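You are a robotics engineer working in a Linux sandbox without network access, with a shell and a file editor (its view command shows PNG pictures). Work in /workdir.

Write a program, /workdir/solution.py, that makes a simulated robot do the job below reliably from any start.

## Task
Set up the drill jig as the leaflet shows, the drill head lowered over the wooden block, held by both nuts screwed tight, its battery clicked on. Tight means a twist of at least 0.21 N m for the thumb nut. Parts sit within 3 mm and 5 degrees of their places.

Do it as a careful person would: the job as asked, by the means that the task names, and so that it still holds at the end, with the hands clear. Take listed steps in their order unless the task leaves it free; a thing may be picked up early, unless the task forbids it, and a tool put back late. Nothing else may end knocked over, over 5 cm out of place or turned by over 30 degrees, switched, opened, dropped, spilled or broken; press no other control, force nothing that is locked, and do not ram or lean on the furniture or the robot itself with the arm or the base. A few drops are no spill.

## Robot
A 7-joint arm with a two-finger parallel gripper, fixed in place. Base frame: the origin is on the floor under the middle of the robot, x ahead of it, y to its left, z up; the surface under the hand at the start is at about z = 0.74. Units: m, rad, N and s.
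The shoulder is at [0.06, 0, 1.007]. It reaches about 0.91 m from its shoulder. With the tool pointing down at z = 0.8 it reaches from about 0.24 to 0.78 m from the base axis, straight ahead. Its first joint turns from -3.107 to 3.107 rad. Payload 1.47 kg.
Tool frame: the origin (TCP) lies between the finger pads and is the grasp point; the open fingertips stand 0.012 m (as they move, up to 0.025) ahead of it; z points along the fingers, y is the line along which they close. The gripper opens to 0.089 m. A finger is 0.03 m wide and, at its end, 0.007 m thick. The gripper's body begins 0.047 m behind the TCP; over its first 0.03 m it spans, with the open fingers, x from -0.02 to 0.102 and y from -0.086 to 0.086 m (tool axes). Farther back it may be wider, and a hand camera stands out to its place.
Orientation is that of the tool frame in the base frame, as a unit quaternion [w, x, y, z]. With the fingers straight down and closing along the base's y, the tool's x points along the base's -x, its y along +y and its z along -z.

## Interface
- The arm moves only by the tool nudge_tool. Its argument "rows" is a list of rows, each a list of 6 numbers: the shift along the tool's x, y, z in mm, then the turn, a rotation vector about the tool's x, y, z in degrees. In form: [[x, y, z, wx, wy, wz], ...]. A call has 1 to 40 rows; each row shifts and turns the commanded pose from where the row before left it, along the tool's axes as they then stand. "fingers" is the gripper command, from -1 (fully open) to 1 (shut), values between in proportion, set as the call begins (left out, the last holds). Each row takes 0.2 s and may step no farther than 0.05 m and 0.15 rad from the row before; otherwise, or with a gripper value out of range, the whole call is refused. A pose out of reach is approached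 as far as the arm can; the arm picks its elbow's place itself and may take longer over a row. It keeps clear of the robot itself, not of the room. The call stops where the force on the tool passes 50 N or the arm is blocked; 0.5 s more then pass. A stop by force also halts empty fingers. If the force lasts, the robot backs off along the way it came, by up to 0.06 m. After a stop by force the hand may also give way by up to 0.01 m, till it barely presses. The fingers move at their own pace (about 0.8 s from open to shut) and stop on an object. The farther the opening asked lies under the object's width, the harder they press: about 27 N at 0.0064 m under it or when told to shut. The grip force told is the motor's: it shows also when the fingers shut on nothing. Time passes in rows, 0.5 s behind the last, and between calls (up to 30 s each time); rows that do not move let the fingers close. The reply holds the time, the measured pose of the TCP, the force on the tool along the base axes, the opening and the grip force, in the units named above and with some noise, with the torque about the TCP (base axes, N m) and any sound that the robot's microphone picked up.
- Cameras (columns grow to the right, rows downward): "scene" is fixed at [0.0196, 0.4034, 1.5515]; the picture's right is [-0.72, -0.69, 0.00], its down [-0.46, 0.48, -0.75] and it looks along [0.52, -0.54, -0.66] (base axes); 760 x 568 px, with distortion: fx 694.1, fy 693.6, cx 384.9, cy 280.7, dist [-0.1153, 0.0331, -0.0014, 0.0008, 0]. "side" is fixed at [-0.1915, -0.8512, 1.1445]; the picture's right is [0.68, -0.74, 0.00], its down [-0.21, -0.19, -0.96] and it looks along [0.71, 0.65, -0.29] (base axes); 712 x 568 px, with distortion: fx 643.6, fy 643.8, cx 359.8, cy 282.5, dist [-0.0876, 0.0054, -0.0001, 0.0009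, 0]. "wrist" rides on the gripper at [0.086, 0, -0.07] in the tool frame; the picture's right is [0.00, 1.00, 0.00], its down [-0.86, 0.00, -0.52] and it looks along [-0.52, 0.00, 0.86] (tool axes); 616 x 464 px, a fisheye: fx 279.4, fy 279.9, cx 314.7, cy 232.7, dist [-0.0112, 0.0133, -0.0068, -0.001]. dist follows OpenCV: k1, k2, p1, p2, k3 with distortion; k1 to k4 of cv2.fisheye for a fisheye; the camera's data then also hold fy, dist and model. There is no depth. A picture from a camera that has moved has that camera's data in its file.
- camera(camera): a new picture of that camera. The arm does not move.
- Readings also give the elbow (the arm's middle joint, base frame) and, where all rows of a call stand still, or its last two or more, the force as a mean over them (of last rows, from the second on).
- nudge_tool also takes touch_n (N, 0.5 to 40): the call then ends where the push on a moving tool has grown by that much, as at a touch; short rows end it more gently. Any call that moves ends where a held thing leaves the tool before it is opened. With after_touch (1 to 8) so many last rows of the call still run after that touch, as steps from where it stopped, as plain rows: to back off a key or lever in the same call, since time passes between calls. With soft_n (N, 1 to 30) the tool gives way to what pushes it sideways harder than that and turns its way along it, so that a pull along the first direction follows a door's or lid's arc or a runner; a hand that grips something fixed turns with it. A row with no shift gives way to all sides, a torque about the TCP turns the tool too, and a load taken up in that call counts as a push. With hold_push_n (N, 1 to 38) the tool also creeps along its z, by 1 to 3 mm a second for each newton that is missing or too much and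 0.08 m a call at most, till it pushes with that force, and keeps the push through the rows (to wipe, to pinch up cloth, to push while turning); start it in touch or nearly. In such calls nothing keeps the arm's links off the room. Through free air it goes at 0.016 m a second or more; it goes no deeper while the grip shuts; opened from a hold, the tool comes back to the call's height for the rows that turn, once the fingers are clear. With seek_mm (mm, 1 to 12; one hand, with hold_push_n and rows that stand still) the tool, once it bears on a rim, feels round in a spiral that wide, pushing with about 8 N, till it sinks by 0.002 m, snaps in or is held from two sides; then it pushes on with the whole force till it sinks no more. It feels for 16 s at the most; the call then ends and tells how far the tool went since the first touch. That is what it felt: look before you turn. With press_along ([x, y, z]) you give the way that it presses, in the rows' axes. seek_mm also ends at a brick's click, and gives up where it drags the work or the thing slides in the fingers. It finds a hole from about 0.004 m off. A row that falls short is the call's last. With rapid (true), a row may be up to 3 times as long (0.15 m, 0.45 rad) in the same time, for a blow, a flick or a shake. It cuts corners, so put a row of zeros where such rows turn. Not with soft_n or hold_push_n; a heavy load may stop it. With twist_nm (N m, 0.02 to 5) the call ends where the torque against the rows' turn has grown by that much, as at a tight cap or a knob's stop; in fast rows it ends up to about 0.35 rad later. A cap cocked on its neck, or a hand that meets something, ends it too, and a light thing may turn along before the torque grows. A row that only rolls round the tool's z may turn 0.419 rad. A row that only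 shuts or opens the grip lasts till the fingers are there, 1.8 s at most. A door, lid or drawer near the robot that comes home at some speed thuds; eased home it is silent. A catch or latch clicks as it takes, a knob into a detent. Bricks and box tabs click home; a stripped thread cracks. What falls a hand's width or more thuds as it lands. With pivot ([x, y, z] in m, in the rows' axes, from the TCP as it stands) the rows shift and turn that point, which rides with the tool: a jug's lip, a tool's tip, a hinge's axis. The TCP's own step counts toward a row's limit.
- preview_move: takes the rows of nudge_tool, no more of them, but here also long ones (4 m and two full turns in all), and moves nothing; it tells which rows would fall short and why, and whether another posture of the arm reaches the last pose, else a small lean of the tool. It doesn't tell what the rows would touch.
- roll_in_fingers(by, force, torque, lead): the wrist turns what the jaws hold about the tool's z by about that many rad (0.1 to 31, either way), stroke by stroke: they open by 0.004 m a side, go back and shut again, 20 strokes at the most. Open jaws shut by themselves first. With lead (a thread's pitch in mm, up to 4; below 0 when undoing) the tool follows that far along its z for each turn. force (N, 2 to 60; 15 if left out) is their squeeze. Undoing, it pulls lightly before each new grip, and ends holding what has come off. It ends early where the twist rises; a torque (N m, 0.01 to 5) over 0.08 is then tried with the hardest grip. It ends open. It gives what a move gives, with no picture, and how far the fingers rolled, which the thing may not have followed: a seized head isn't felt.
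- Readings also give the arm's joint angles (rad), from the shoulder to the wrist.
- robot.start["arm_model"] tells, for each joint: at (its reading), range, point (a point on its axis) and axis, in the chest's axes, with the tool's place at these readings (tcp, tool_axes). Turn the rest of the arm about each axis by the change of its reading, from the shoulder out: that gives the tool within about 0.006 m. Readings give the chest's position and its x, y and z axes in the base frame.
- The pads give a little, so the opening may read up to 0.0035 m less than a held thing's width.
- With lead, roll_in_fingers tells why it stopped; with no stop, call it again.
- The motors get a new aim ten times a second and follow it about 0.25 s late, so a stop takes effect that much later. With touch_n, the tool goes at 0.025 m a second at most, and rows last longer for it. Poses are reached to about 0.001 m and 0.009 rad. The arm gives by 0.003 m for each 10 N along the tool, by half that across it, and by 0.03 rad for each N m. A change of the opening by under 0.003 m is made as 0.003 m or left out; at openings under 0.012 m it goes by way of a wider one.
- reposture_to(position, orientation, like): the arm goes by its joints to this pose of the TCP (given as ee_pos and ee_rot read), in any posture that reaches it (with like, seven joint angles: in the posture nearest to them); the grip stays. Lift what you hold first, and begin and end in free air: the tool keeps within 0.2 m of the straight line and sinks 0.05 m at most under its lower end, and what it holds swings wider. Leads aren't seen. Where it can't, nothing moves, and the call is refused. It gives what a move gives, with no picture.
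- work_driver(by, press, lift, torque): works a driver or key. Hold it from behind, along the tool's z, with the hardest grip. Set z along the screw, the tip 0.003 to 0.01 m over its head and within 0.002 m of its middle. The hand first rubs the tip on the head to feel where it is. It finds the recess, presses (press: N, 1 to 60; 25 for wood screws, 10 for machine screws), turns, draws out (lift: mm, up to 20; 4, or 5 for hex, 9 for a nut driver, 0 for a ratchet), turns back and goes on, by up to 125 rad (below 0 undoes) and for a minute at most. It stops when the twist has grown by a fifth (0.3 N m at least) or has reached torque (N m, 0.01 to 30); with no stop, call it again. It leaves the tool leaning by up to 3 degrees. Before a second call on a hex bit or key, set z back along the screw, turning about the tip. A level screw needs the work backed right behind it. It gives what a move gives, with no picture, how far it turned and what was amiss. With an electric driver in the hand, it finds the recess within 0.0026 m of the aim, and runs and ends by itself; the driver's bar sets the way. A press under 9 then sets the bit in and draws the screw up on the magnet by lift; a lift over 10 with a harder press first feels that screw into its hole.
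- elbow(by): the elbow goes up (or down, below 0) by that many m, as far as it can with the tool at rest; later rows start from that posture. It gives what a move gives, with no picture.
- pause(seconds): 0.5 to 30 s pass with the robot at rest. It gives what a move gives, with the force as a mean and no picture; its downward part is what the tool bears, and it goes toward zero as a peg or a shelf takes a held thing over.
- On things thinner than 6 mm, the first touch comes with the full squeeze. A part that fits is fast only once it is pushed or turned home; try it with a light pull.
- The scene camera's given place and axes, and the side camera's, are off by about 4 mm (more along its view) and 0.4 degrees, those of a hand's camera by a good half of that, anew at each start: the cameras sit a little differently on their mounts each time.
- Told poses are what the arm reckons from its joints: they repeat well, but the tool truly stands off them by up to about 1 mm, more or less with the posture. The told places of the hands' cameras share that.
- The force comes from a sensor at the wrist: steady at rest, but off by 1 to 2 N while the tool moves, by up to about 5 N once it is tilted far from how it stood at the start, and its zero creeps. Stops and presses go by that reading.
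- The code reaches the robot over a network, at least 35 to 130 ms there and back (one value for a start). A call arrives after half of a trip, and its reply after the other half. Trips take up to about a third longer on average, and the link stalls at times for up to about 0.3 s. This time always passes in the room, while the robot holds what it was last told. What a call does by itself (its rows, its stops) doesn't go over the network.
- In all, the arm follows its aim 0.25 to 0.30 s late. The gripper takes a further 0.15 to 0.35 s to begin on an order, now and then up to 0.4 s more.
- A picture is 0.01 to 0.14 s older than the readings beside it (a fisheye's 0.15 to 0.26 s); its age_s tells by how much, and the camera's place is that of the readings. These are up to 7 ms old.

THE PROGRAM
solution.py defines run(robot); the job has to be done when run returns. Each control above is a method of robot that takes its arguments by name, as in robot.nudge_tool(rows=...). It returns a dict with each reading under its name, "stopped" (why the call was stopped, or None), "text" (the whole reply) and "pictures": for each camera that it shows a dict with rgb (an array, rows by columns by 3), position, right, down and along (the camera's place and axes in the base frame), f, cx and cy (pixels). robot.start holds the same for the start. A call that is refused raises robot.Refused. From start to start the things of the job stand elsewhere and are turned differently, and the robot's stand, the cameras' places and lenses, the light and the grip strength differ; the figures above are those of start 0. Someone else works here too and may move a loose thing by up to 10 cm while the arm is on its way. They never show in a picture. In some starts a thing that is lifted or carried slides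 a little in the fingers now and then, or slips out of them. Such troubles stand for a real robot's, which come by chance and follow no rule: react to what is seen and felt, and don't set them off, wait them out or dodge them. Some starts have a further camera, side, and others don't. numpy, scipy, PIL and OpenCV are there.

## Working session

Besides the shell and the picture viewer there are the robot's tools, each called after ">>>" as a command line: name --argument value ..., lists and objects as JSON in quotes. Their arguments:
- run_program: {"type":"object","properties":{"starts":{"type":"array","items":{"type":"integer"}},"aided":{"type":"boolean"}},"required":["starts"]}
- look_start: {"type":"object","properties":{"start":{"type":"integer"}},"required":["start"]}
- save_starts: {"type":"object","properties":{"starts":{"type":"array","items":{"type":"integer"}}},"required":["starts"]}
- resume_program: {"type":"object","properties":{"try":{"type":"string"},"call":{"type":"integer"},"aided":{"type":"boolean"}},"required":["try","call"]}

Start 0 reads:
time_s: 0.0
ee_pos: [0.275, -0.3087, 1.0582]
ee_rot: [0.0, 0.0, 1.0, 0.0]
ft_force: [0.0, 0.0, 0.0]
torque: [0.0, 0.0, 0.0]
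width: 0.0889
grip_force: 0.1
joint angles: [-0.956, -0.349, -0.005, 2.129, -0.002, 1.363, 2.182]
elbow: [0.0309, 0.0411, 1.3]
chest position: [-0.0001, 0.0001, 1.0071]
chest axes: [[1.0, -0.0004, 0.0], [0.0004, 1.0, 0.0], [0.0, 0.0, 1.0]]
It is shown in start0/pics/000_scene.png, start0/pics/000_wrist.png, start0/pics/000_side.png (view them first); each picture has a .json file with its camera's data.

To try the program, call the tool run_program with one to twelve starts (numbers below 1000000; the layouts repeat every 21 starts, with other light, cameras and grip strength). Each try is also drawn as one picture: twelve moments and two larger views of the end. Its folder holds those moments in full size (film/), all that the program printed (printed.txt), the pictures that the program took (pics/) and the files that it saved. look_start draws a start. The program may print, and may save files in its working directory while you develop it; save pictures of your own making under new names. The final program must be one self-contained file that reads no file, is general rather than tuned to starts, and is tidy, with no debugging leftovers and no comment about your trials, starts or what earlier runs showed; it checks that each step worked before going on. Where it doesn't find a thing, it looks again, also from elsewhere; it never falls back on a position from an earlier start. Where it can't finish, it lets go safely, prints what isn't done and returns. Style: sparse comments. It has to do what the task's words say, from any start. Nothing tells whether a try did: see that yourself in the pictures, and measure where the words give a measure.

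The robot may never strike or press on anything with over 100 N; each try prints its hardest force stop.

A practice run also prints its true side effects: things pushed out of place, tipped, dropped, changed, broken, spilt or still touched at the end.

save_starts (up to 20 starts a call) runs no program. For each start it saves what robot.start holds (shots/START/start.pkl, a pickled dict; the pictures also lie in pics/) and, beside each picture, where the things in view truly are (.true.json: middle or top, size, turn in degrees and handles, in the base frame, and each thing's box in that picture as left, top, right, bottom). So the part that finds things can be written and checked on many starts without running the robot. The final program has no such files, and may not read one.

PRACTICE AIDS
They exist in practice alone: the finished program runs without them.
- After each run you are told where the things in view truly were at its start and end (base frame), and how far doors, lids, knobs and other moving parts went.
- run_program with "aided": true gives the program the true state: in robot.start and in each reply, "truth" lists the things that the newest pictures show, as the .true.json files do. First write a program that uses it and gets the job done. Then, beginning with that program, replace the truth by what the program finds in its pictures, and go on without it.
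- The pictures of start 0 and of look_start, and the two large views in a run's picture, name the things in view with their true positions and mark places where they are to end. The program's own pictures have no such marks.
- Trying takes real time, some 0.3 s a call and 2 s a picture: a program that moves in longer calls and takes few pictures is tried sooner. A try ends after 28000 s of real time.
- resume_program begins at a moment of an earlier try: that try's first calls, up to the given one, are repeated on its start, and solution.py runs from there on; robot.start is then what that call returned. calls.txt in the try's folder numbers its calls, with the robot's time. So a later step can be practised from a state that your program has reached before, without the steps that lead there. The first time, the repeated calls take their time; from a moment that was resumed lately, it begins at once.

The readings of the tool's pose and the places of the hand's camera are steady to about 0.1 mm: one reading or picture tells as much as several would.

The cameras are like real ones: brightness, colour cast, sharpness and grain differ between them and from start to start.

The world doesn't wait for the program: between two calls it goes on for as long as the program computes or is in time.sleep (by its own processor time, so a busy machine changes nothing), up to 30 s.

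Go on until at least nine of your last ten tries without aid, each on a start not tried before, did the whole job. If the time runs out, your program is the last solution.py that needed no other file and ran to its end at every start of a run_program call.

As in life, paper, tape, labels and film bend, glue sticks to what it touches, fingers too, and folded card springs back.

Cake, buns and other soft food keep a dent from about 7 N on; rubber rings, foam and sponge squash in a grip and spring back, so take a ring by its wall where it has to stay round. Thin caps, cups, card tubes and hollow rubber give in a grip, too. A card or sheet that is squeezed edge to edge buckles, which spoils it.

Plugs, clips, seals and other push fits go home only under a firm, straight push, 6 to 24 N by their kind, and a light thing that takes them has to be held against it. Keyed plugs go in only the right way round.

```bash
cd /workdir; ls -laR . | head -50; cat start0/pics/*.json; nproc; free -g; python3 -c "import cv2, scipy, numpy; print(cv2.__version__, scipy.__version__, numpy.__version__)"; pip list 2>/dev/null
```

```text
.:
total 16
drwxr-xr-x  4 agent agent 4096 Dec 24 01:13 .
drwxr-xr-x 22 root  root  4096 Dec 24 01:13 ..
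drwxr-xr-x  2 agent agent 4096 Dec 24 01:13 pics
drwxr-xr-x  3 agent agent 4096 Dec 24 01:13 start0

./pics:
total 8
drwxr-xr-x 2 agent agent 4096 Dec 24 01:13 .
drwxr-xr-x 4 agent agent 4096 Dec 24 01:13 ..

./start0:
total 12
drwxr-xr-x 3 agent agent 4096 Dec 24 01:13 .
drwxr-xr-x 4 agent agent 4096 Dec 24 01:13 ..
drwxr-xr-x 2 agent agent 4096 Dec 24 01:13 pics

./start0/pics:
total 1420
drwxr-xr-x 2 agent agent   4096 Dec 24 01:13 .
drwxr-xr-x 3 agent agent   4096 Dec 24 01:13 ..
-rw-r--r-- 1 agent agent    277 Jan  1  1970 000_scene.json
-rw-r--r-- 1 agent agent 543897 Jan  1  1970 000_scene.png
-rw-r--r-- 1 agent agent    279 Jan  1  1970 000_side.json
-rw-r--r-- 1 agent agent 477487 Jan  1  1970 000_side.png
-rw-r--r-- 1 agent agent    273 Jan  1  1970 000_wrist.json
-rw-r--r-- 1 agent agent 408627 Jan  1  1970 000_wrist.png
{"position": [0.0196, 0.4034, 1.5515], "right": [-0.7193, -0.6947, 0.0], "down": [-0.4618, 0.4781, -0.7471], "along": [0.519, -0.5373, -0.6647], "f": 694.1, "cx": 384.9, "cy": 280.7, "fy": 693.6, "dist": [-0.1153, 0.0331, -0.0014, 0.0008, 0], "model": "radial", "age_s": 0.124}{"position": [-0.1915, -0.8512, 1.1445], "right": [0.6773, -0.7357, 0.0], "down": [-0.2098, -0.1931, -0.9585], "along": [0.7052, 0.6492, -0.2851], "f": 643.6, "cx": 359.8, "cy": 282.5, "fy": 643.8, "dist": [-0.0876, 0.0054, -0.0001, 0.0009, 0], "model": "radial", "age_s": 0.092}{"position": [0.1883, -0.3089, 1.1283], "right": [0.0006, 1.0, 0.0021], "down": [0.8565, -0.0016, 0.5162], "along": [0.5162, 0.0015, -0.8565], "f": 279.4, "cx": 314.7, "cy": 232.7, "fy": 279.9, "dist": [-0.0112, 0.0133, -0.0068, -0.001], "model": "fisheye", "age_s": 0.198}2
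               total        used        free      shared  buff/cache   available
Mem:               3           0           3           0           0           3
Swap:              0           0           0
4.12.0 1.16.1 2.3.5
```

View /workdir/start0/pics/000_scene.png

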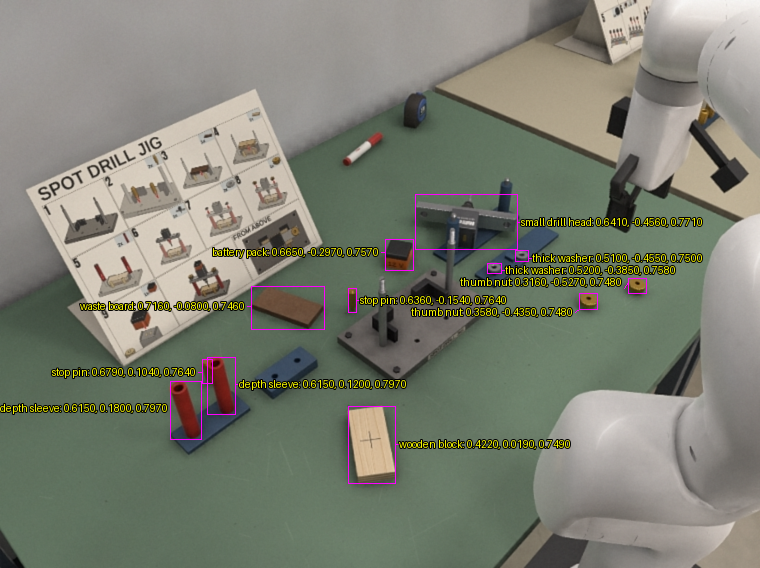

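View /workdir/start0/pics/000_wrist.png

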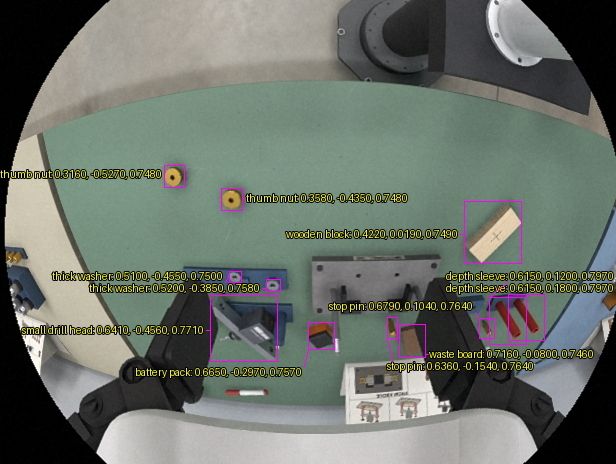

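View /workdir/start0/pics/000_side.png

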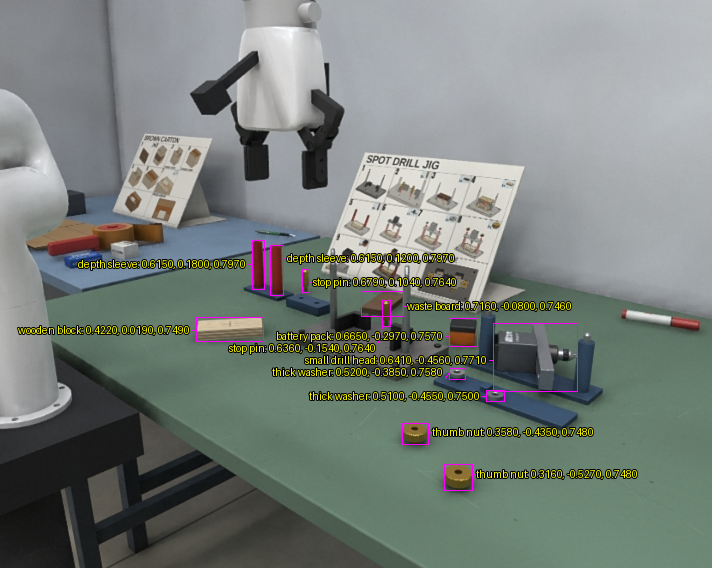

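>>> save_starts --starts '[0,1,2,3,4,5,6,7,8,9,10,11,12,13,14,15,16,17,18,19]'

```text
shots/0: start.pkl, pics/000_scene.true.json, pics/000_wrist.true.json, pics/000_side.true.json
shots/1: start.pkl, pics/000_scene.true.json, pics/000_wrist.true.json, pics/000_side.true.json
shots/2: start.pkl, pics/000_scene.true.json, pics/000_wrist.true.json, pics/000_side.true.json
shots/3: start.pkl, pics/000_scene.true.json, pics/000_wrist.true.json, pics/000_side.true.json
shots/4: start.pkl, pics/000_scene.true.json, pics/000_wrist.true.json, pics/000_side.true.json
shots/5: start.pkl, pics/000_scene.true.json, pics/000_wrist.true.json, pics/000_side.true.json
shots/6: start.pkl, pics/000_scene.true.json, pics/000_wrist.true.json, pics/000_side.true.json
shots/7: start.pkl, pics/000_scene.true.json, pics/000_wrist.true.json, pics/000_side.true.json
shots/8: start.pkl, pics/000_scene.true.json, pics/000_wrist.true.json, pics/000_side.true.json
shots/9: start.pkl, pics/000_scene.true.json, pics/000_wrist.true.json, pics/000_side.true.json
shots/10: start.pkl, pics/000_scene.true.json, pics/000_wrist.true.json, pics/000_side.true.json
shots/11: start.pkl, pics/000_scene.true.json, pics/000_wrist.true.json, pics/000_side.true.json
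shots/12: start.pkl, pics/000_scene.true.json, pics/000_wrist.true.json, pics/000_side.true.json
shots/13: start.pkl, pics/000_scene.true.json, pics/000_wrist.true.json, pics/000_side.true.json
shots/14: start.pkl, pics/000_scene.true.json, pics/000_wrist.true.json, pics/000_side.true.json
shots/15: start.pkl, pics/000_scene.true.json, pics/000_wrist.true.json, pics/000_side.true.json
shots/16: start.pkl, pics/000_scene.true.json, pics/000_wrist.true.json, pics/000_side.true.json
shots/17: start.pkl, pics/000_scene.true.json, pics/000_wrist.true.json, pics/000_side.true.json
shots/18: start.pkl, pics/000_scene.true.json, pics/000_wrist.true.json, pics/000_side.true.json
shots/19: start.pkl, pics/000_scene.true.json, pics/000_wrist.true.json, pics/000_side.true.json
```

```bash
cd /workdir; ls; ls -R shots/0; cat shots/0/pics/*scene.true.json
```

```text
pics
shots
start0
shots/0:
pics
start.pkl

shots/0/pics:
000_scene.json
000_scene.png
000_scene.true.json
000_side.json
000_side.png
000_side.true.json
000_wrist.json
000_wrist.png
000_wrist.true.json
{"time_s": 0.0, "things": [{"name": "waste board", "centre": [0.716, -0.08, 0.746], "size": [0.11, 0.05, 0.012], "yaw": 18.0, "tilt": 0, "foot_top_z": [0.74, 0.752], "box": [251, 286, 324, 329]}, {"name": "wooden block", "centre": [0.422, 0.019, 0.749], "size": [0.11, 0.05, 0.018], "yaw": -37.0, "tilt": 0, "foot_top_z": [0.74, 0.758], "box": [348, 406, 395, 483]}, {"name": "stop pin", "centre": [0.679, 0.104, 0.764], "size": [0.014, 0.014, 0.048], "yaw": 142.0, "tilt": 0, "foot_top_z": [0.74, 0.788], "box": [202, 359, 212, 383]}, {"name": "depth sleeve", "centre": [0.615, 0.18, 0.797], "size": [0.022, 0.021, 0.099], "yaw": -90.0, "tilt": 0, "foot_top_z": [0.748, 0.847], "box": [170, 381, 201, 439]}, {"name": "thick washer",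 "centre": [0.52, -0.385, 0.758], "size": [0.023, 0.023, 0.005], "yaw": -90.0, "tilt": 0, "foot_top_z": [0.756, 0.761], "box": [487, 263, 501, 273]}, {"name": "stop pin", "centre": [0.636, -0.154, 0.764], "size": [0.014, 0.014, 0.048], "yaw": -101.0, "tilt": 0, "foot_top_z": [0.74, 0.788], "box": [348, 288, 356, 312]}, {"name": "depth sleeve", "centre": [0.615, 0.12, 0.797], "size": [0.022, 0.021, 0.099], "yaw": -90.0, "tilt": 0, "foot_top_z": [0.748, 0.847], "box": [207, 357, 235, 414]}, {"name": "thick washer", "centre": [0.51, -0.455, 0.75], "size": [0.023, 0.023, 0.005], "yaw": -86.0, "tilt": 0, "foot_top_z": [0.748, 0.753], "box": [515, 250, 528, 261]}, {"name": "small drill head", "centre": [0.641, -0.456, 0.771], "size": [0.188, 0.046, 0.144], "yaw": -149.0, "tilt": 90, "foot_top_z": [0.748, 0.794], "box": [415, 194, 517, 249]}, {"name": "thumb nut", "centre": [0.358, -0.435, 0.748], "size": [0.03, 0.029, 0.016], "yaw": -112.0, "tilt": 0, "foot_top_z": [0.74, 0.756], "box": [579, 293, 597, 309]}, {"name": "thumb nut", "centre": [0.316, -0.527, 0.748], "size": [0.03, 0.029, 0.016], "yaw": 95.0, "tilt": 0, "foot_top_z": [0.74, 0.756], "box": [628, 278, 646, 293]}, {"name": "battery pack", "centre": [0.665, -0.297, 0.757], "size": [0.04, 0.042, 0.034], "yaw": -151.0, "tilt": 0, "foot_top_z": [0.74, 0.774], "box": [385, 239, 413, 270]}]}
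```

>>> save_starts --starts '[20,21,22,23,24,25,26,27,28,29,30,31,32,33,34,35,36,37,38,39]'

```text
shots/20: start.pkl, pics/000_scene.true.json, pics/000_wrist.true.json, pics/000_side.true.json
shots/21: start.pkl, pics/000_scene.true.json, pics/000_wrist.true.json, pics/000_side.true.json
shots/22: start.pkl, pics/000_scene.true.json, pics/000_wrist.true.json, pics/000_side.true.json
shots/23: start.pkl, pics/000_scene.true.json, pics/000_wrist.true.json, pics/000_side.true.json
shots/24: start.pkl, pics/000_scene.true.json, pics/000_wrist.true.json, pics/000_side.true.json
shots/25: start.pkl, pics/000_scene.true.json, pics/000_wrist.true.json, pics/000_side.true.json
shots/26: start.pkl, pics/000_scene.true.json, pics/000_wrist.true.json, pics/000_side.true.json
shots/27: start.pkl, pics/000_scene.true.json, pics/000_wrist.true.json, pics/000_side.true.json
shots/28: start.pkl, pics/000_scene.true.json, pics/000_wrist.true.json, pics/000_side.true.json
shots/29: start.pkl, pics/000_scene.true.json, pics/000_wrist.true.json, pics/000_side.true.json
shots/30: start.pkl, pics/000_scene.true.json, pics/000_wrist.true.json, pics/000_side.true.json
shots/31: start.pkl, pics/000_scene.true.json, pics/000_wrist.true.json, pics/000_side.true.json
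shots/32: start.pkl, pics/000_scene.true.json, pics/000_wrist.true.json, pics/000_side.true.json
shots/33: start.pkl, pics/000_scene.true.json, pics/000_wrist.true.json, pics/000_side.true.json
shots/34: start.pkl, pics/000_scene.true.json, pics/000_wrist.true.json, pics/000_side.true.json
shots/35: start.pkl, pics/000_scene.true.json, pics/000_wrist.true.json, pics/000_side.true.json
shots/36: start.pkl, pics/000_scene.true.json, pics/000_wrist.true.json, pics/000_side.true.json
shots/37: start.pkl, pics/000_scene.true.json, pics/000_wrist.true.json, pics/000_side.true.json
shots/38: start.pkl, pics/000_scene.true.json, pics/000_wrist.true.json, pics/000_side.true.json
shots/39: start.pkl, pics/000_scene.true.json, pics/000_wrist.true.json, pics/000_side.true.json
```

```bash
cd /workdir; mkdir -p tmp; python3 -c "
import pickle, numpy as np
s=pickle.load(open('shots/0/start.pkl','rb'))
for k,v in s.items():
    if k!='pictures': print(k,v)
for k,v in s['pictures'].items(): print(k,{a:(b if a!='rgb' else b.shape) for a,b in v.items()})
import cv2
im=cv2.imread('shots/0/pics/000_scene.png')
cv2.imwrite('tmp/a.png',cv2.resize(im[80:380,20:340],None,fx=4,fy=4,interpolation=cv2.INTER_CUBIC))
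"
```

```text
stopped None
text time_s: 0.0
ee_pos: [0.275, -0.3087, 1.0582]
ee_rot: [0.0, 0.0, 1.0, 0.0]
ft_force: [0.0, 0.0, 0.0]
torque: [0.0, 0.0, 0.0]
width: 0.0889
grip_force: 0.1
joint angles: [-0.956, -0.349, -0.005, 2.129, -0.002, 1.363, 2.182]
elbow: [0.0309, 0.0411, 1.3]
chest position: [-0.0001, 0.0001, 1.0071]
chest axes: [[1.0, -0.0004, 0.0], [0.0004, 1.0, 0.0], [0.0, 0.0, 1.0]]
time_s 0.0
ee_pos [0.275, -0.3087, 1.0582]
ee_rot [0.0, 0.0, 1.0, 0.0]
ft_force [0.0, 0.0, 0.0]
torque [0.0, 0.0, 0.0]
width 0.0889
grip_force 0.1
joint angles [-0.956, -0.349, -0.005, 2.129, -0.002, 1.363, 2.182]
elbow [0.0309, 0.0411, 1.3]
chest position [-0.0001, 0.0001, 1.0071]
chest axes [[1.0, -0.0004, 0.0], [0.0004, 1.0, 0.0], [0.0, 0.0, 1.0]]
arm_model {'at': [-0.95696, -0.34907, -0.00436, 2.12878, -0.00122, 1.3624, 2.18114], 'range': [[-3.05433, 3.05433], [-2.02458, 2.05949], [-3.05433, 3.05433], [-0.05236, 3.15905], [-3.05433, 3.05433], [-1.65806, 3.10669], [-3.05433, 3.05433]], 'point': [[0.06, 0.0, 0.0], [0.06, 0.0, 0.0], [0.0023, 0.0819, 0.2753], [0.0305, 0.0414, 0.2933], [0.2316, -0.2464, 0.298], [0.2316, -0.2464, 0.298], [0.2751, -0.3087, 0.201]], 'axis': [[0.0, 0.0, 1.0], [0.8174, 0.576, 0.0], [-0.197, 0.2795, 0.9397], [0.8198, 0.5726, 0.0015], [0.5604, -0.8018, -0.2075], [0.8197, 0.5728, 0.0002], [-0.0001, 0.0006, -1.0]], 'slides': [False, False, False, False, False, False, False], 'tcp': [0.2751, -0.3086, 0.0512], 'tool_axes': [[-1.0, 0.0003, 0.0001], [0.0003, 1.0, 0.0006], [-0.0001, 0.0006, -1.0]]}
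scene {'position': array([0.0196, 0.4034, 1.5515]), 'right': array([-0.7193, -0.6947,  0.    ]), 'down': array([-0.4618,  0.4781, -0.7471]), 'along': array([ 0.519 , -0.5373, -0.6647]), 'f': 694.1, 'cx': 384.9, 'cy': 280.7, 'fy': 693.6, 'dist': array([-0.1153,  0.0331, -0.0014,  0.0008,  0.    ]), 'model': 'radial', 'age_s': 0.124, 'rgb': (568, 760, 3)}
wrist {'position': array([ 0.1883, -0.3089,  1.1283]), 'right': array([6.0e-04, 1.0e+00, 2.1e-03]), 'down': array([ 0.8565, -0.0016,  0.5162]), 'along': array([ 0.5162,  0.0015, -0.8565]), 'f': 279.4, 'cx': 314.7, 'cy': 232.7, 'fy': 279.9, 'dist': array([-0.0112,  0.0133, -0.0068, -0.001 ]), 'model': 'fisheye', 'age_s': 0.198, 'rgb': (464, 616, 3)}
side {'position': array([-0.1915, -0.8512,  1.1445]), 'right': array([ 0.6773, -0.7357,  0.    ]), 'down': array([-0.2098, -0.1931, -0.9585]), 'along': array([ 0.7052,  0.6492, -0.2851]), 'f': 643.6, 'cx': 359.8, 'cy': 282.5, 'fy': 643.8, 'dist': array([-0.0876,  0.0054, -0.0001,  0.0009,  0.    ]), 'model': 'radial', 'age_s': 0.092, 'rgb': (568, 712, 3)}
```

View /workdir/tmp/a.png

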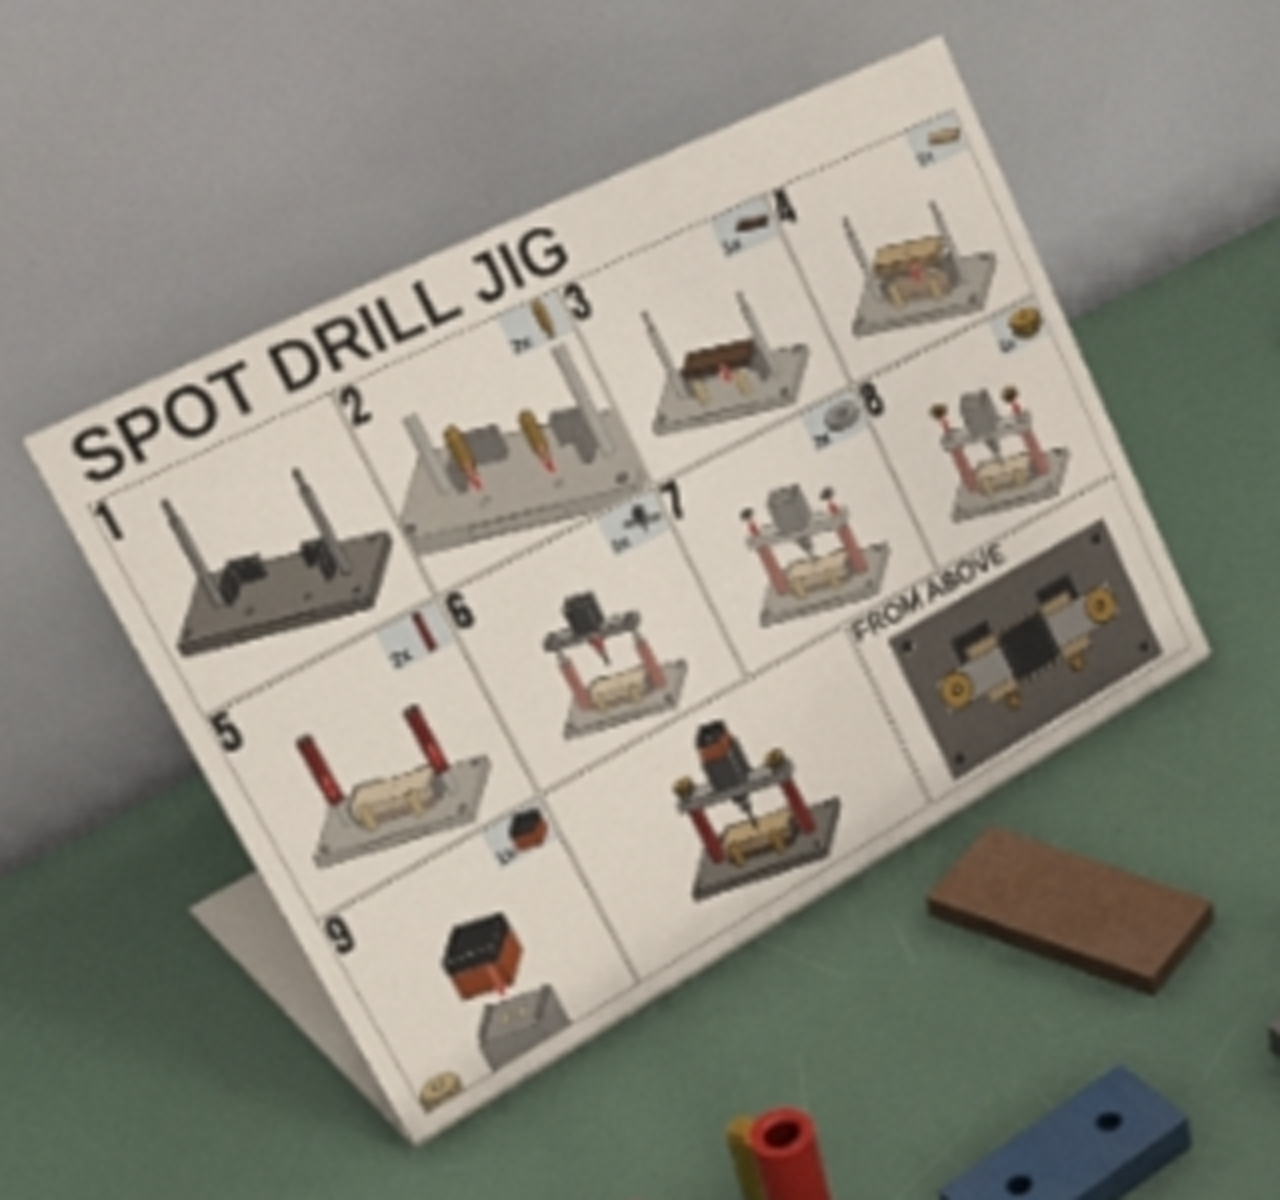

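```bash
cd /workdir; cat > tmp/lst.py <<'E'
import pickle, json, glob, numpy as np
def things(s):
    out=[]
    for f in sorted(glob.glob(f'shots/{s}/pics/*.true.json')):
        for t in json.load(open(f))['things']:
            if not any(t['name']==o['name'] and t['centre']==o['centre'] for o in out): out.append(t)
    return sorted(out,key=lambda t:t['name'])
if __name__=='__main__':
  for s in range(22):
    st=pickle.load(open(f'shots/{s}/start.pkl','rb'))
    print(s,st['ee_pos'],st['chest position'][2],st['pictures']['scene']['position'].round(2), 'side' in st['pictures'])
    print('   '+' | '.join('%s %d,%d,%d y%d t%d'%(t['name'].split()[-1][:4],*[c*1000 for c in t['centre']],t['yaw'],t['tilt']) for t in things(s)))
E
python3 tmp/lst.py
```

```text
0 [0.275, -0.3087, 1.0582] 1.0071 [0.02 0.4  1.55] True
   pack 665,-297,757 y-151 t0 | slee 615,180,797 y-90 t0 | slee 615,120,797 y-90 t0 | head 641,-456,771 y-149 t90 | pin 679,104,764 y142 t0 | pin 636,-154,764 y-101 t0 | wash 520,-385,758 y-90 t0 | wash 510,-455,750 y-86 t0 | nut 358,-435,748 y-112 t0 | nut 316,-527,748 y95 t0 | boar 716,-80,746 y18 t0 | bloc 422,19,749 y-37 t0
1 [0.3844, -0.0755, 1.1264] 1.0071 [ 0.29 -0.74  1.68] True
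   pack 730,-559,757 y-49 t0 | slee 615,80,797 y-90 t0 | slee 615,20,797 y-90 t0 | head 610,-555,827 y-90 t0 | pin 654,-287,764 y-129 t0 | pin 612,-285,764 y-131 t0 | wash 531,-482,756 y-89 t36 | wash 516,-550,755 y-110 t25 | nut 412,-481,748 y-95 t0 | nut 438,-636,748 y-91 t0 | boar 411,-192,746 y-63 t0 | bloc 416,66,749 y111 t0
2 [0.4092, -0.0797, 1.1463] 1.0069 [-0.11 -1.08  1.74] True
   pack 366,-472,757 y-103 t0 | slee 665,180,797 y-90 t0 | slee 665,120,797 y-90 t0 | head 660,-455,827 y-90 t0 | pin 689,-281,764 y136 t0 | pin 506,-216,764 y-46 t0 | wash 565,-386,758 y-84 t0 | wash 569,-476,750 y-96 t0 | nut 389,-371,748 y26 t0 | nut 472,-483,748 y60 t0 | boar 770,206,746 y110 t0 | bloc 756,-61,749 y-109 t0
3 [0.4226, -0.0314, 1.0705] 1.0069 [ 0.22 -0.81  1.58] True
   pack 790,-305,757 y112 t0 | slee 665,230,797 y-90 t0 | slee 665,170,797 y-90 t0 | head 655,-433,771 y68 t90 | pin 565,38,764 y63 t0 | pin 578,243,764 y29 t0 | wash 573,-331,758 y-87 t0 | wash 576,-387,758 y-95 t0 | nut 459,-298,748 y32 t0 | nut 427,-449,748 y44 t0 | boar 781,-20,746 y67 t0 | bloc 759,236,749 y-111 t0
4 [0.3736, 0.1169, 1.0504] 1.0071 [0.59 0.73 1.46] True
   pack 421,-218,757 y135 t0 | slee 615,280,797 y-90 t0 | slee 615,220,797 y-90 t0 | head 678,-451,763 y-41 t90 | pin 473,22,764 y7 t0 | pin 508,-239,750 y-50 t76 | wash 520,-285,758 y-90 t0 | wash 510,-352,754 y-87 t21 | nut 499,-410,756 y163 t0 | nut 460,-357,748 y65 t0 | boar 693,-184,746 y172 t0 | bloc 422,240,749 y23 t0
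5 [0.3977, 0.0987, 1.0589] 1.007 [ 0.02 -0.81  1.48] True
   pack 414,-646,757 y76 t0 | slee 615,80,797 y-90 t0 | slee 615,20,797 y-90 t0 | head 683,-371,765 y179 t90 | pin 440,-68,764 y122 t0 | pin 729,45,764 y-162 t0 | wash 517,-485,758 y-82 t0 | wash 516,-581,750 y-97 t0 | nut 454,-522,748 y8 t0 | nut 585,-642,756 y-132 t0 | boar 709,-50,746 y-80 t0 | bloc 481,78,749 y-156 t0
6 [0.4125, 0.3388, 1.0588] 1.0069 [ 0.09 -0.54  1.7 ] True
   pack 507,-581,757 y-46 t0 | slee 615,280,797 y-90 t0 | slee 615,220,797 y-90 t0 | head 733,-323,763 y157 t90 | pin 625,-124,764 y-143 t0 | pin 682,-74,764 y90 t0 | wash 520,-285,758 y-90 t0 | wash 516,-379,750 y-111 t0 | nut 512,-429,756 y-94 t0 | nut 321,-311,748 y45 t0 | boar 698,209,746 y-122 t0 | bloc 434,258,749 y9 t0
7 [0.3268, 0.1426, 1.1331] 1.007 [-0.16 -0.66  1.48] True
   pack 401,-358,757 y104 t0 | slee 615,180,797 y-90 t0 | slee 615,120,797 y-90 t0 | head 687,-426,763 y-163 t90 | pin 652,-204,764 y-179 t0 | pin 674,-104,764 y29 t0 | wash 529,-388,757 y-99 t38 | wash 522,-433,758 y-89 t0 | nut 500,-513,756 y-57 t0 | nut 675,-613,748 y14 t0 | boar 421,10,746 y24 t0 | bloc 450,151,749 y3 t0
8 [0.4475, -0.1176, 1.09] 1.0071 [ 0.28 -0.83  1.44] True
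   pack 704,-417,757 y35 t0 | slee 615,230,797 y-90 t0 | slee 615,170,797 y-90 t0 | head 610,-405,827 y-90 t0 | pin 401,-35,764 y132 t0 | pin 515,14,764 y-80 t0 | wash 520,-335,758 y-90 t0 | wash 524,-433,750 y-91 t0 | nut 383,-207,748 y174 t0 | nut 345,-397,748 y114 t0 | boar 690,-144,746 y150 t0 | bloc 438,254,749 y139 t0
9 [0.4037, 0.2263, 1.0482] 1.0071 [ 0.24 -0.9   1.96] True
   pack 675,-599,757 y103 t0 | slee 715,180,797 y-90 t0 | slee 715,120,797 y-90 t0 | head 780,-449,760 y-89 t76 | pin 797,-119,764 y8 t0 | pin 735,-63,764 y-123 t0 | wash 619,-376,757 y-84 t34 | wash 619,-455,750 y-105 t0 | nut 486,-368,748 y131 t0 | nut 476,-512,748 y125 t0 | boar 506,-6,746 y-50 t0 | bloc 781,89,749 y105 t0
10 [0.37, 0.1282, 1.1074] 1.0071 [ 0.25 -0.75  1.54] True
   pack 716,-517,757 y-139 t0 | slee 665,330,797 y-90 t0 | slee 665,270,797 y-90 t0 | head 757,-85,764 y116 t90 | pin 578,208,764 y-59 t0 | pin 612,257,764 y108 t0 | wash 563,-231,757 y-93 t39 | wash 564,-286,758 y-93 t0 | nut 608,-333,748 y117 t0 | nut 739,-392,748 y-82 t0 | boar 733,46,746 y62 t0 | bloc 760,201,749 y-113 t0
11 [0.3234, -0.2316, 1.1402] 1.0072 [0.28 0.67 1.41] True
   pack 413,-293,757 y66 t0 | slee 615,280,797 y-90 t0 | slee 615,220,797 y-90 t0 | head 700,-284,763 y12 t90 | pin 678,-43,764 y-112 t0 | pin 668,218,764 y-33 t0 | wash 520,-285,758 y-90 t0 | wash 517,-383,750 y-66 t0 | nut 521,-440,756 y-108 t0 | nut 451,-355,748 y-117 t0 | boar 662,49,746 y29 t0 | bloc 488,138,749 y-46 t0
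12 [0.3883, -0.0516, 1.1114] 1.007 [ 0.14 -0.75  1.69] True
   pack 609,-561,757 y80 t0 | slee 665,230,797 y-90 t0 | slee 665,170,797 y-90 t0 | head 604,-410,771 y159 t90 | pin 496,15,764 y-98 t0 | pin 725,145,764 y129 t0 | wash 567,-333,758 y-92 t0 | wash 568,-418,750 y-96 t0 | nut 397,-423,748 y-50 t0 | nut 434,-504,748 y-12 t0 | boar 814,-155,746 y54 t0 | bloc 450,234,749 y40 t0
13 [0.4231, -0.1025, 1.0816] 1.007 [ 0.22 -1.08  1.4 ] True
   pack 451,-680,757 y-167 t0 | slee 615,80,797 y-90 t0 | slee 615,20,797 y-90 t0 | head 610,-555,827 y-90 t0 | pin 681,-350,764 y101 t0 | pin 717,-77,764 y11 t0 | wash 530,-481,756 y-89 t34 | wash 523,-554,750 y-64 t0 | nut 413,-403,748 y164 t0 | nut 542,-652,756 y149 t0 | boar 664,-202,746 y8 t0 | bloc 330,-102,749 y50 t0
14 [0.36, 0.1141, 1.1382] 1.0069 [ 0.2  -0.9   1.52] True
   pack 447,-620,757 y49 t0 | slee 615,180,797 y-90 t0 | slee 615,120,797 y-90 t0 | head 734,-415,763 y-26 t90 | pin 711,98,764 y-16 t0 | pin 713,-80,764 y50 t0 | wash 514,-383,758 y-98 t0 | wash 511,-431,757 y-103 t38 | nut 432,-537,748 y133 t0 | nut 691,-558,748 y-102 t0 | boar 712,-183,746 y-85 t0 | bloc 441,241,749 y-98 t0
15 [0.4471, -0.1811, 1.1489] 1.007 [ 0.28 -0.91  1.53] True
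   pack 775,-263,757 y-140 t0 | slee 665,230,797 y-90 t0 | slee 665,170,797 y-90 t0 | head 724,-519,763 y-72 t90 | pin 730,74,764 y153 t0 | pin 600,77,764 y-171 t0 | wash 569,-337,758 y-68 t0 | wash 559,-382,756 y-90 t36 | nut 540,-449,752 y163 t42 | nut 591,-502,756 y-114 t0 | boar 720,-90,746 y109 t0 | bloc 709,317,749 y-78 t0
16 [0.4022, -0.2408, 1.0712] 1.0069 [0.45 0.57 1.52] True
   pack 331,-303,757 y-75 t0 | slee 615,180,797 y-90 t0 | slee 615,120,797 y-90 t0 | head 610,-455,827 y-90 t0 | pin 403,-79,764 y-127 t0 | pin 747,132,764 y-62 t0 | wash 530,-389,756 y-98 t36 | wash 519,-469,750 y-78 t0 | nut 309,-378,748 y-180 t0 | nut 361,-488,748 y95 t0 | boar 720,-139,746 y81 t0 | bloc 339,14,749 y12 t0
17 [0.3542, -0.0424, 1.1365] 1.0067 [ 0.09 -0.58  1.74] True
   pack 548,-337,757 y92 t0 | slee 615,180,797 y-90 t0 | slee 615,120,797 y-90 t0 | head 765,-468,763 y-112 t90 | pin 546,106,764 y98 t0 | pin 678,-313,764 y-164 t0 | wash 520,-385,758 y-90 t0 | wash 529,-481,750 y-86 t0 | nut 360,-310,748 y70 t0 | nut 407,-395,748 y-8 t0 | boar 732,12,746 y-177 t0 | bloc 306,66,749 y112 t0
18 [0.3588, 0.0243, 1.0918] 1.0072 [ 0.18 -0.87  1.51] True
   pack 766,-498,757 y-47 t0 | slee 665,130,797 y-90 t0 | slee 665,70,797 y-90 t0 | head 660,-505,827 y-90 t0 | pin 462,-159,764 y-109 t0 | pin 711,-211,764 y119 t0 | wash 570,-435,758 y-90 t0 | wash 570,-485,758 y-90 t0 | nut 433,-508,748 y66 t0 | nut 468,-586,748 y25 t0 | boar 434,-72,746 y-140 t0 | bloc 406,103,749 y99 t0
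19 [0.473, 0.2481, 1.1098] 1.0071 [-0.1  -0.95  1.82] True
   pack 434,-338,757 y28 t0 | slee 615,180,797 y-90 t0 | slee 615,120,797 y-90 t0 | head 610,-455,827 y-90 t0 | pin 660,5,764 y-78 t0 | pin 465,18,764 y-106 t0 | wash 520,-385,758 y-90 t0 | wash 513,-453,750 y-83 t0 | nut 413,-506,748 y18 t0 | nut 466,-561,748 y-19 t0 | boar 687,-273,746 y-31 t0 | bloc 514,243,749 y-99 t0
20 [0.3576, -0.2941, 1.1247] 1.0069 [ 0.21 -0.8   1.5 ] True
   pack 470,-251,757 y-100 t0 | slee 715,230,797 y-90 t0 | slee 715,170,797 y-90 t0 | head 626,-457,771 y-99 t81 | pin 743,-183,764 y-171 t0 | pin 740,109,764 y-77 t0 | wash 618,-333,758 y-64 t0 | wash 620,-385,759 y-90 t2 | nut 557,-459,749 y52 t10 | nut 569,-570,748 y65 t0 | boar 568,124,746 y-142 t0 | bloc 434,102,749 y87 t0
21 [0.4447, -0.0746, 1.0997] 1.0071 [-0.06 -0.71  1.55] True
   pack 665,-297,757 y-151 t0 | slee 615,180,797 y-90 t0 | slee 615,120,797 y-90 t0 | head 641,-456,771 y-149 t90 | pin 679,104,764 y142 t0 | pin 636,-154,764 y-101 t0 | wash 520,-385,758 y-90 t0 | wash 510,-455,750 y-86 t0 | nut 358,-435,748 y-112 t0 | nut 316,-527,748 y95 t0 | boar 716,-80,746 y18 t0 | bloc 422,19,749 y-37 t0
```

```bash
cd /workdir; python3 -c "
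import cv2,numpy as np
ims=[cv2.resize(cv2.imread(f'shots/{s}/pics/000_scene.png'),(760,568)) for s in range(1,7)]
cv2.imwrite('tmp/a.png',np.vstack([np.hstack(ims[i:i+2]) for i in (0,2,4)]))
"
```

```text
(no output)
```

View /workdir/tmp/a.png

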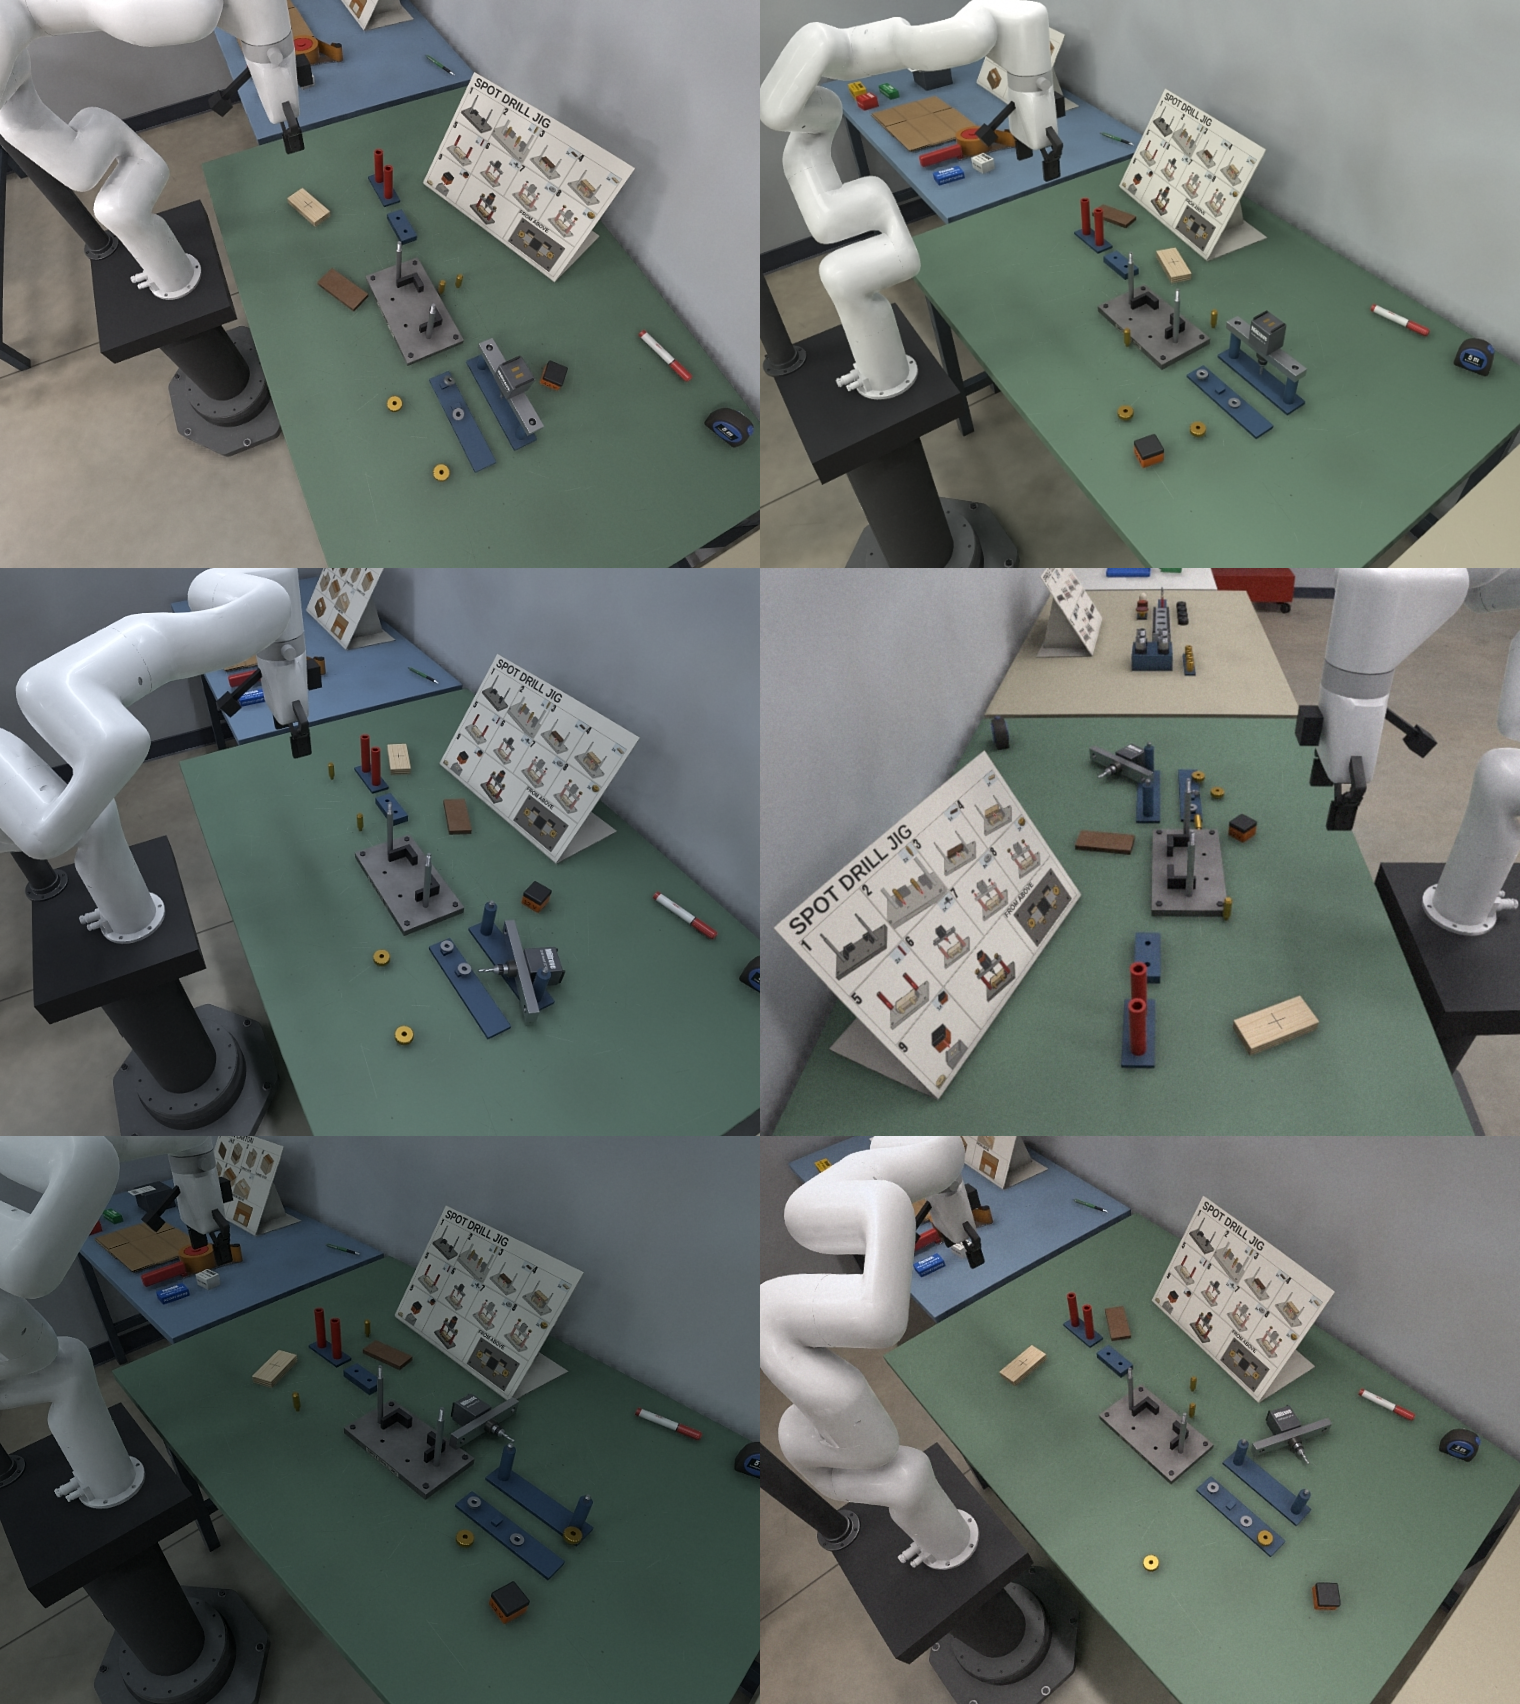

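```bash
cd /workdir; cat > tmp/cam.py <<'E'
import numpy as np, cv2, json, pickle
def project(c,P):
    P=np.asarray(P,float); q=P-np.asarray(c['position'])
    x,y,z=q@np.asarray(c['right']),q@np.asarray(c['down']),q@np.asarray(c['along'])
    d=c['dist']
    if c['model']=='fisheye':
        r=np.hypot(x,y)+1e-12; th=np.arctan2(r,z); t2=th*th
        s=th*(1+t2*(d[0]+t2*(d[1]+t2*(d[2]+t2*d[3]))))/r
        u,v=x*s,y*s
    else:
        x=x/z;y=y/z;r2=x*x+y*y;k=1+r2*(d[0]+r2*(d[1]+r2*d[4]))
        u=x*k+2*d[2]*x*y+d[3]*(r2+2*x*x); v=y*k+d[2]*(r2+2*y*y)+2*d[3]*x*y
    return np.stack([c['f']*u+c['cx'],c['fy']*v+c['cy']],-1)
def virt(c,P,half,n,rgb=None):
    """pinhole crop looking at P, covering +-half metres"""
    P=np.asarray(P,float); a=P-c['position']; a/=np.linalg.norm(a)
    r=np.cross(c['down'],a); r/=np.linalg.norm(r); d=np.cross(a,r)
    g=np.linspace(-half,half,n); X,Y=np.meshgrid(g,g)
    uv=project(c,P+X[...,None]*r+Y[...,None]*d).astype(np.float32)
    return cv2.remap(c['rgb'] if rgb is None else rgb,uv[...,0],uv[...,1],cv2.INTER_CUBIC)
def load(p):
    c=json.load(open(p[:-4]+'.json'))
    for k in ('position','right','down','along','dist'): c[k]=np.array(c[k])
    c['rgb']=cv2.imread(p)[...,::-1].copy(); return c
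def sheet(ims,cols,path='tmp/a.png'):
    ims=list(ims)
    while len(ims)%cols: ims.append(ims[0]*0)
    cv2.imwrite(path,np.vstack([np.hstack(ims[i:i+cols]) for i in range(0,len(ims),cols)])[...,::-1])
def label(im,t):
    im=np.ascontiguousarray(im); cv2.putText(im,str(t),(3,14),0,0.5,(255,255,0),1); return im
E
PYTHONPATH=tmp python3 -c "
from cam import *; from lst import things
ims=[]
for s in [0,3,4,5,7,9,10,11,12,14,15,17,20,1,13,16]:
    sl=[t for t in things(s) if 'sleeve' in t['name']]
    o=np.mean([t['centre'] for t in sl],0)
    c=load(f'shots/{s}/pics/000_scene.png')
    im=virt(c,[o[0],o[1]-0.58,0.76],0.2,330); im=np.clip(im*(100/im.mean()),0,255).astype('uint8')
    ims.append(label(im,s))
sheet(ims,4)
"
```

```text
Traceback (most recent call last):
  File "<string>", line 2, in <module>
    from cam import *; from lst import things
    ^^^^^^^^^^^^^^^^^
  File "/workdir/tmp/cam.py", line 1, in <module>
    import numpy as np, cv2, json, pickle
ModuleNotFoundError: No module named 'cv2'
```

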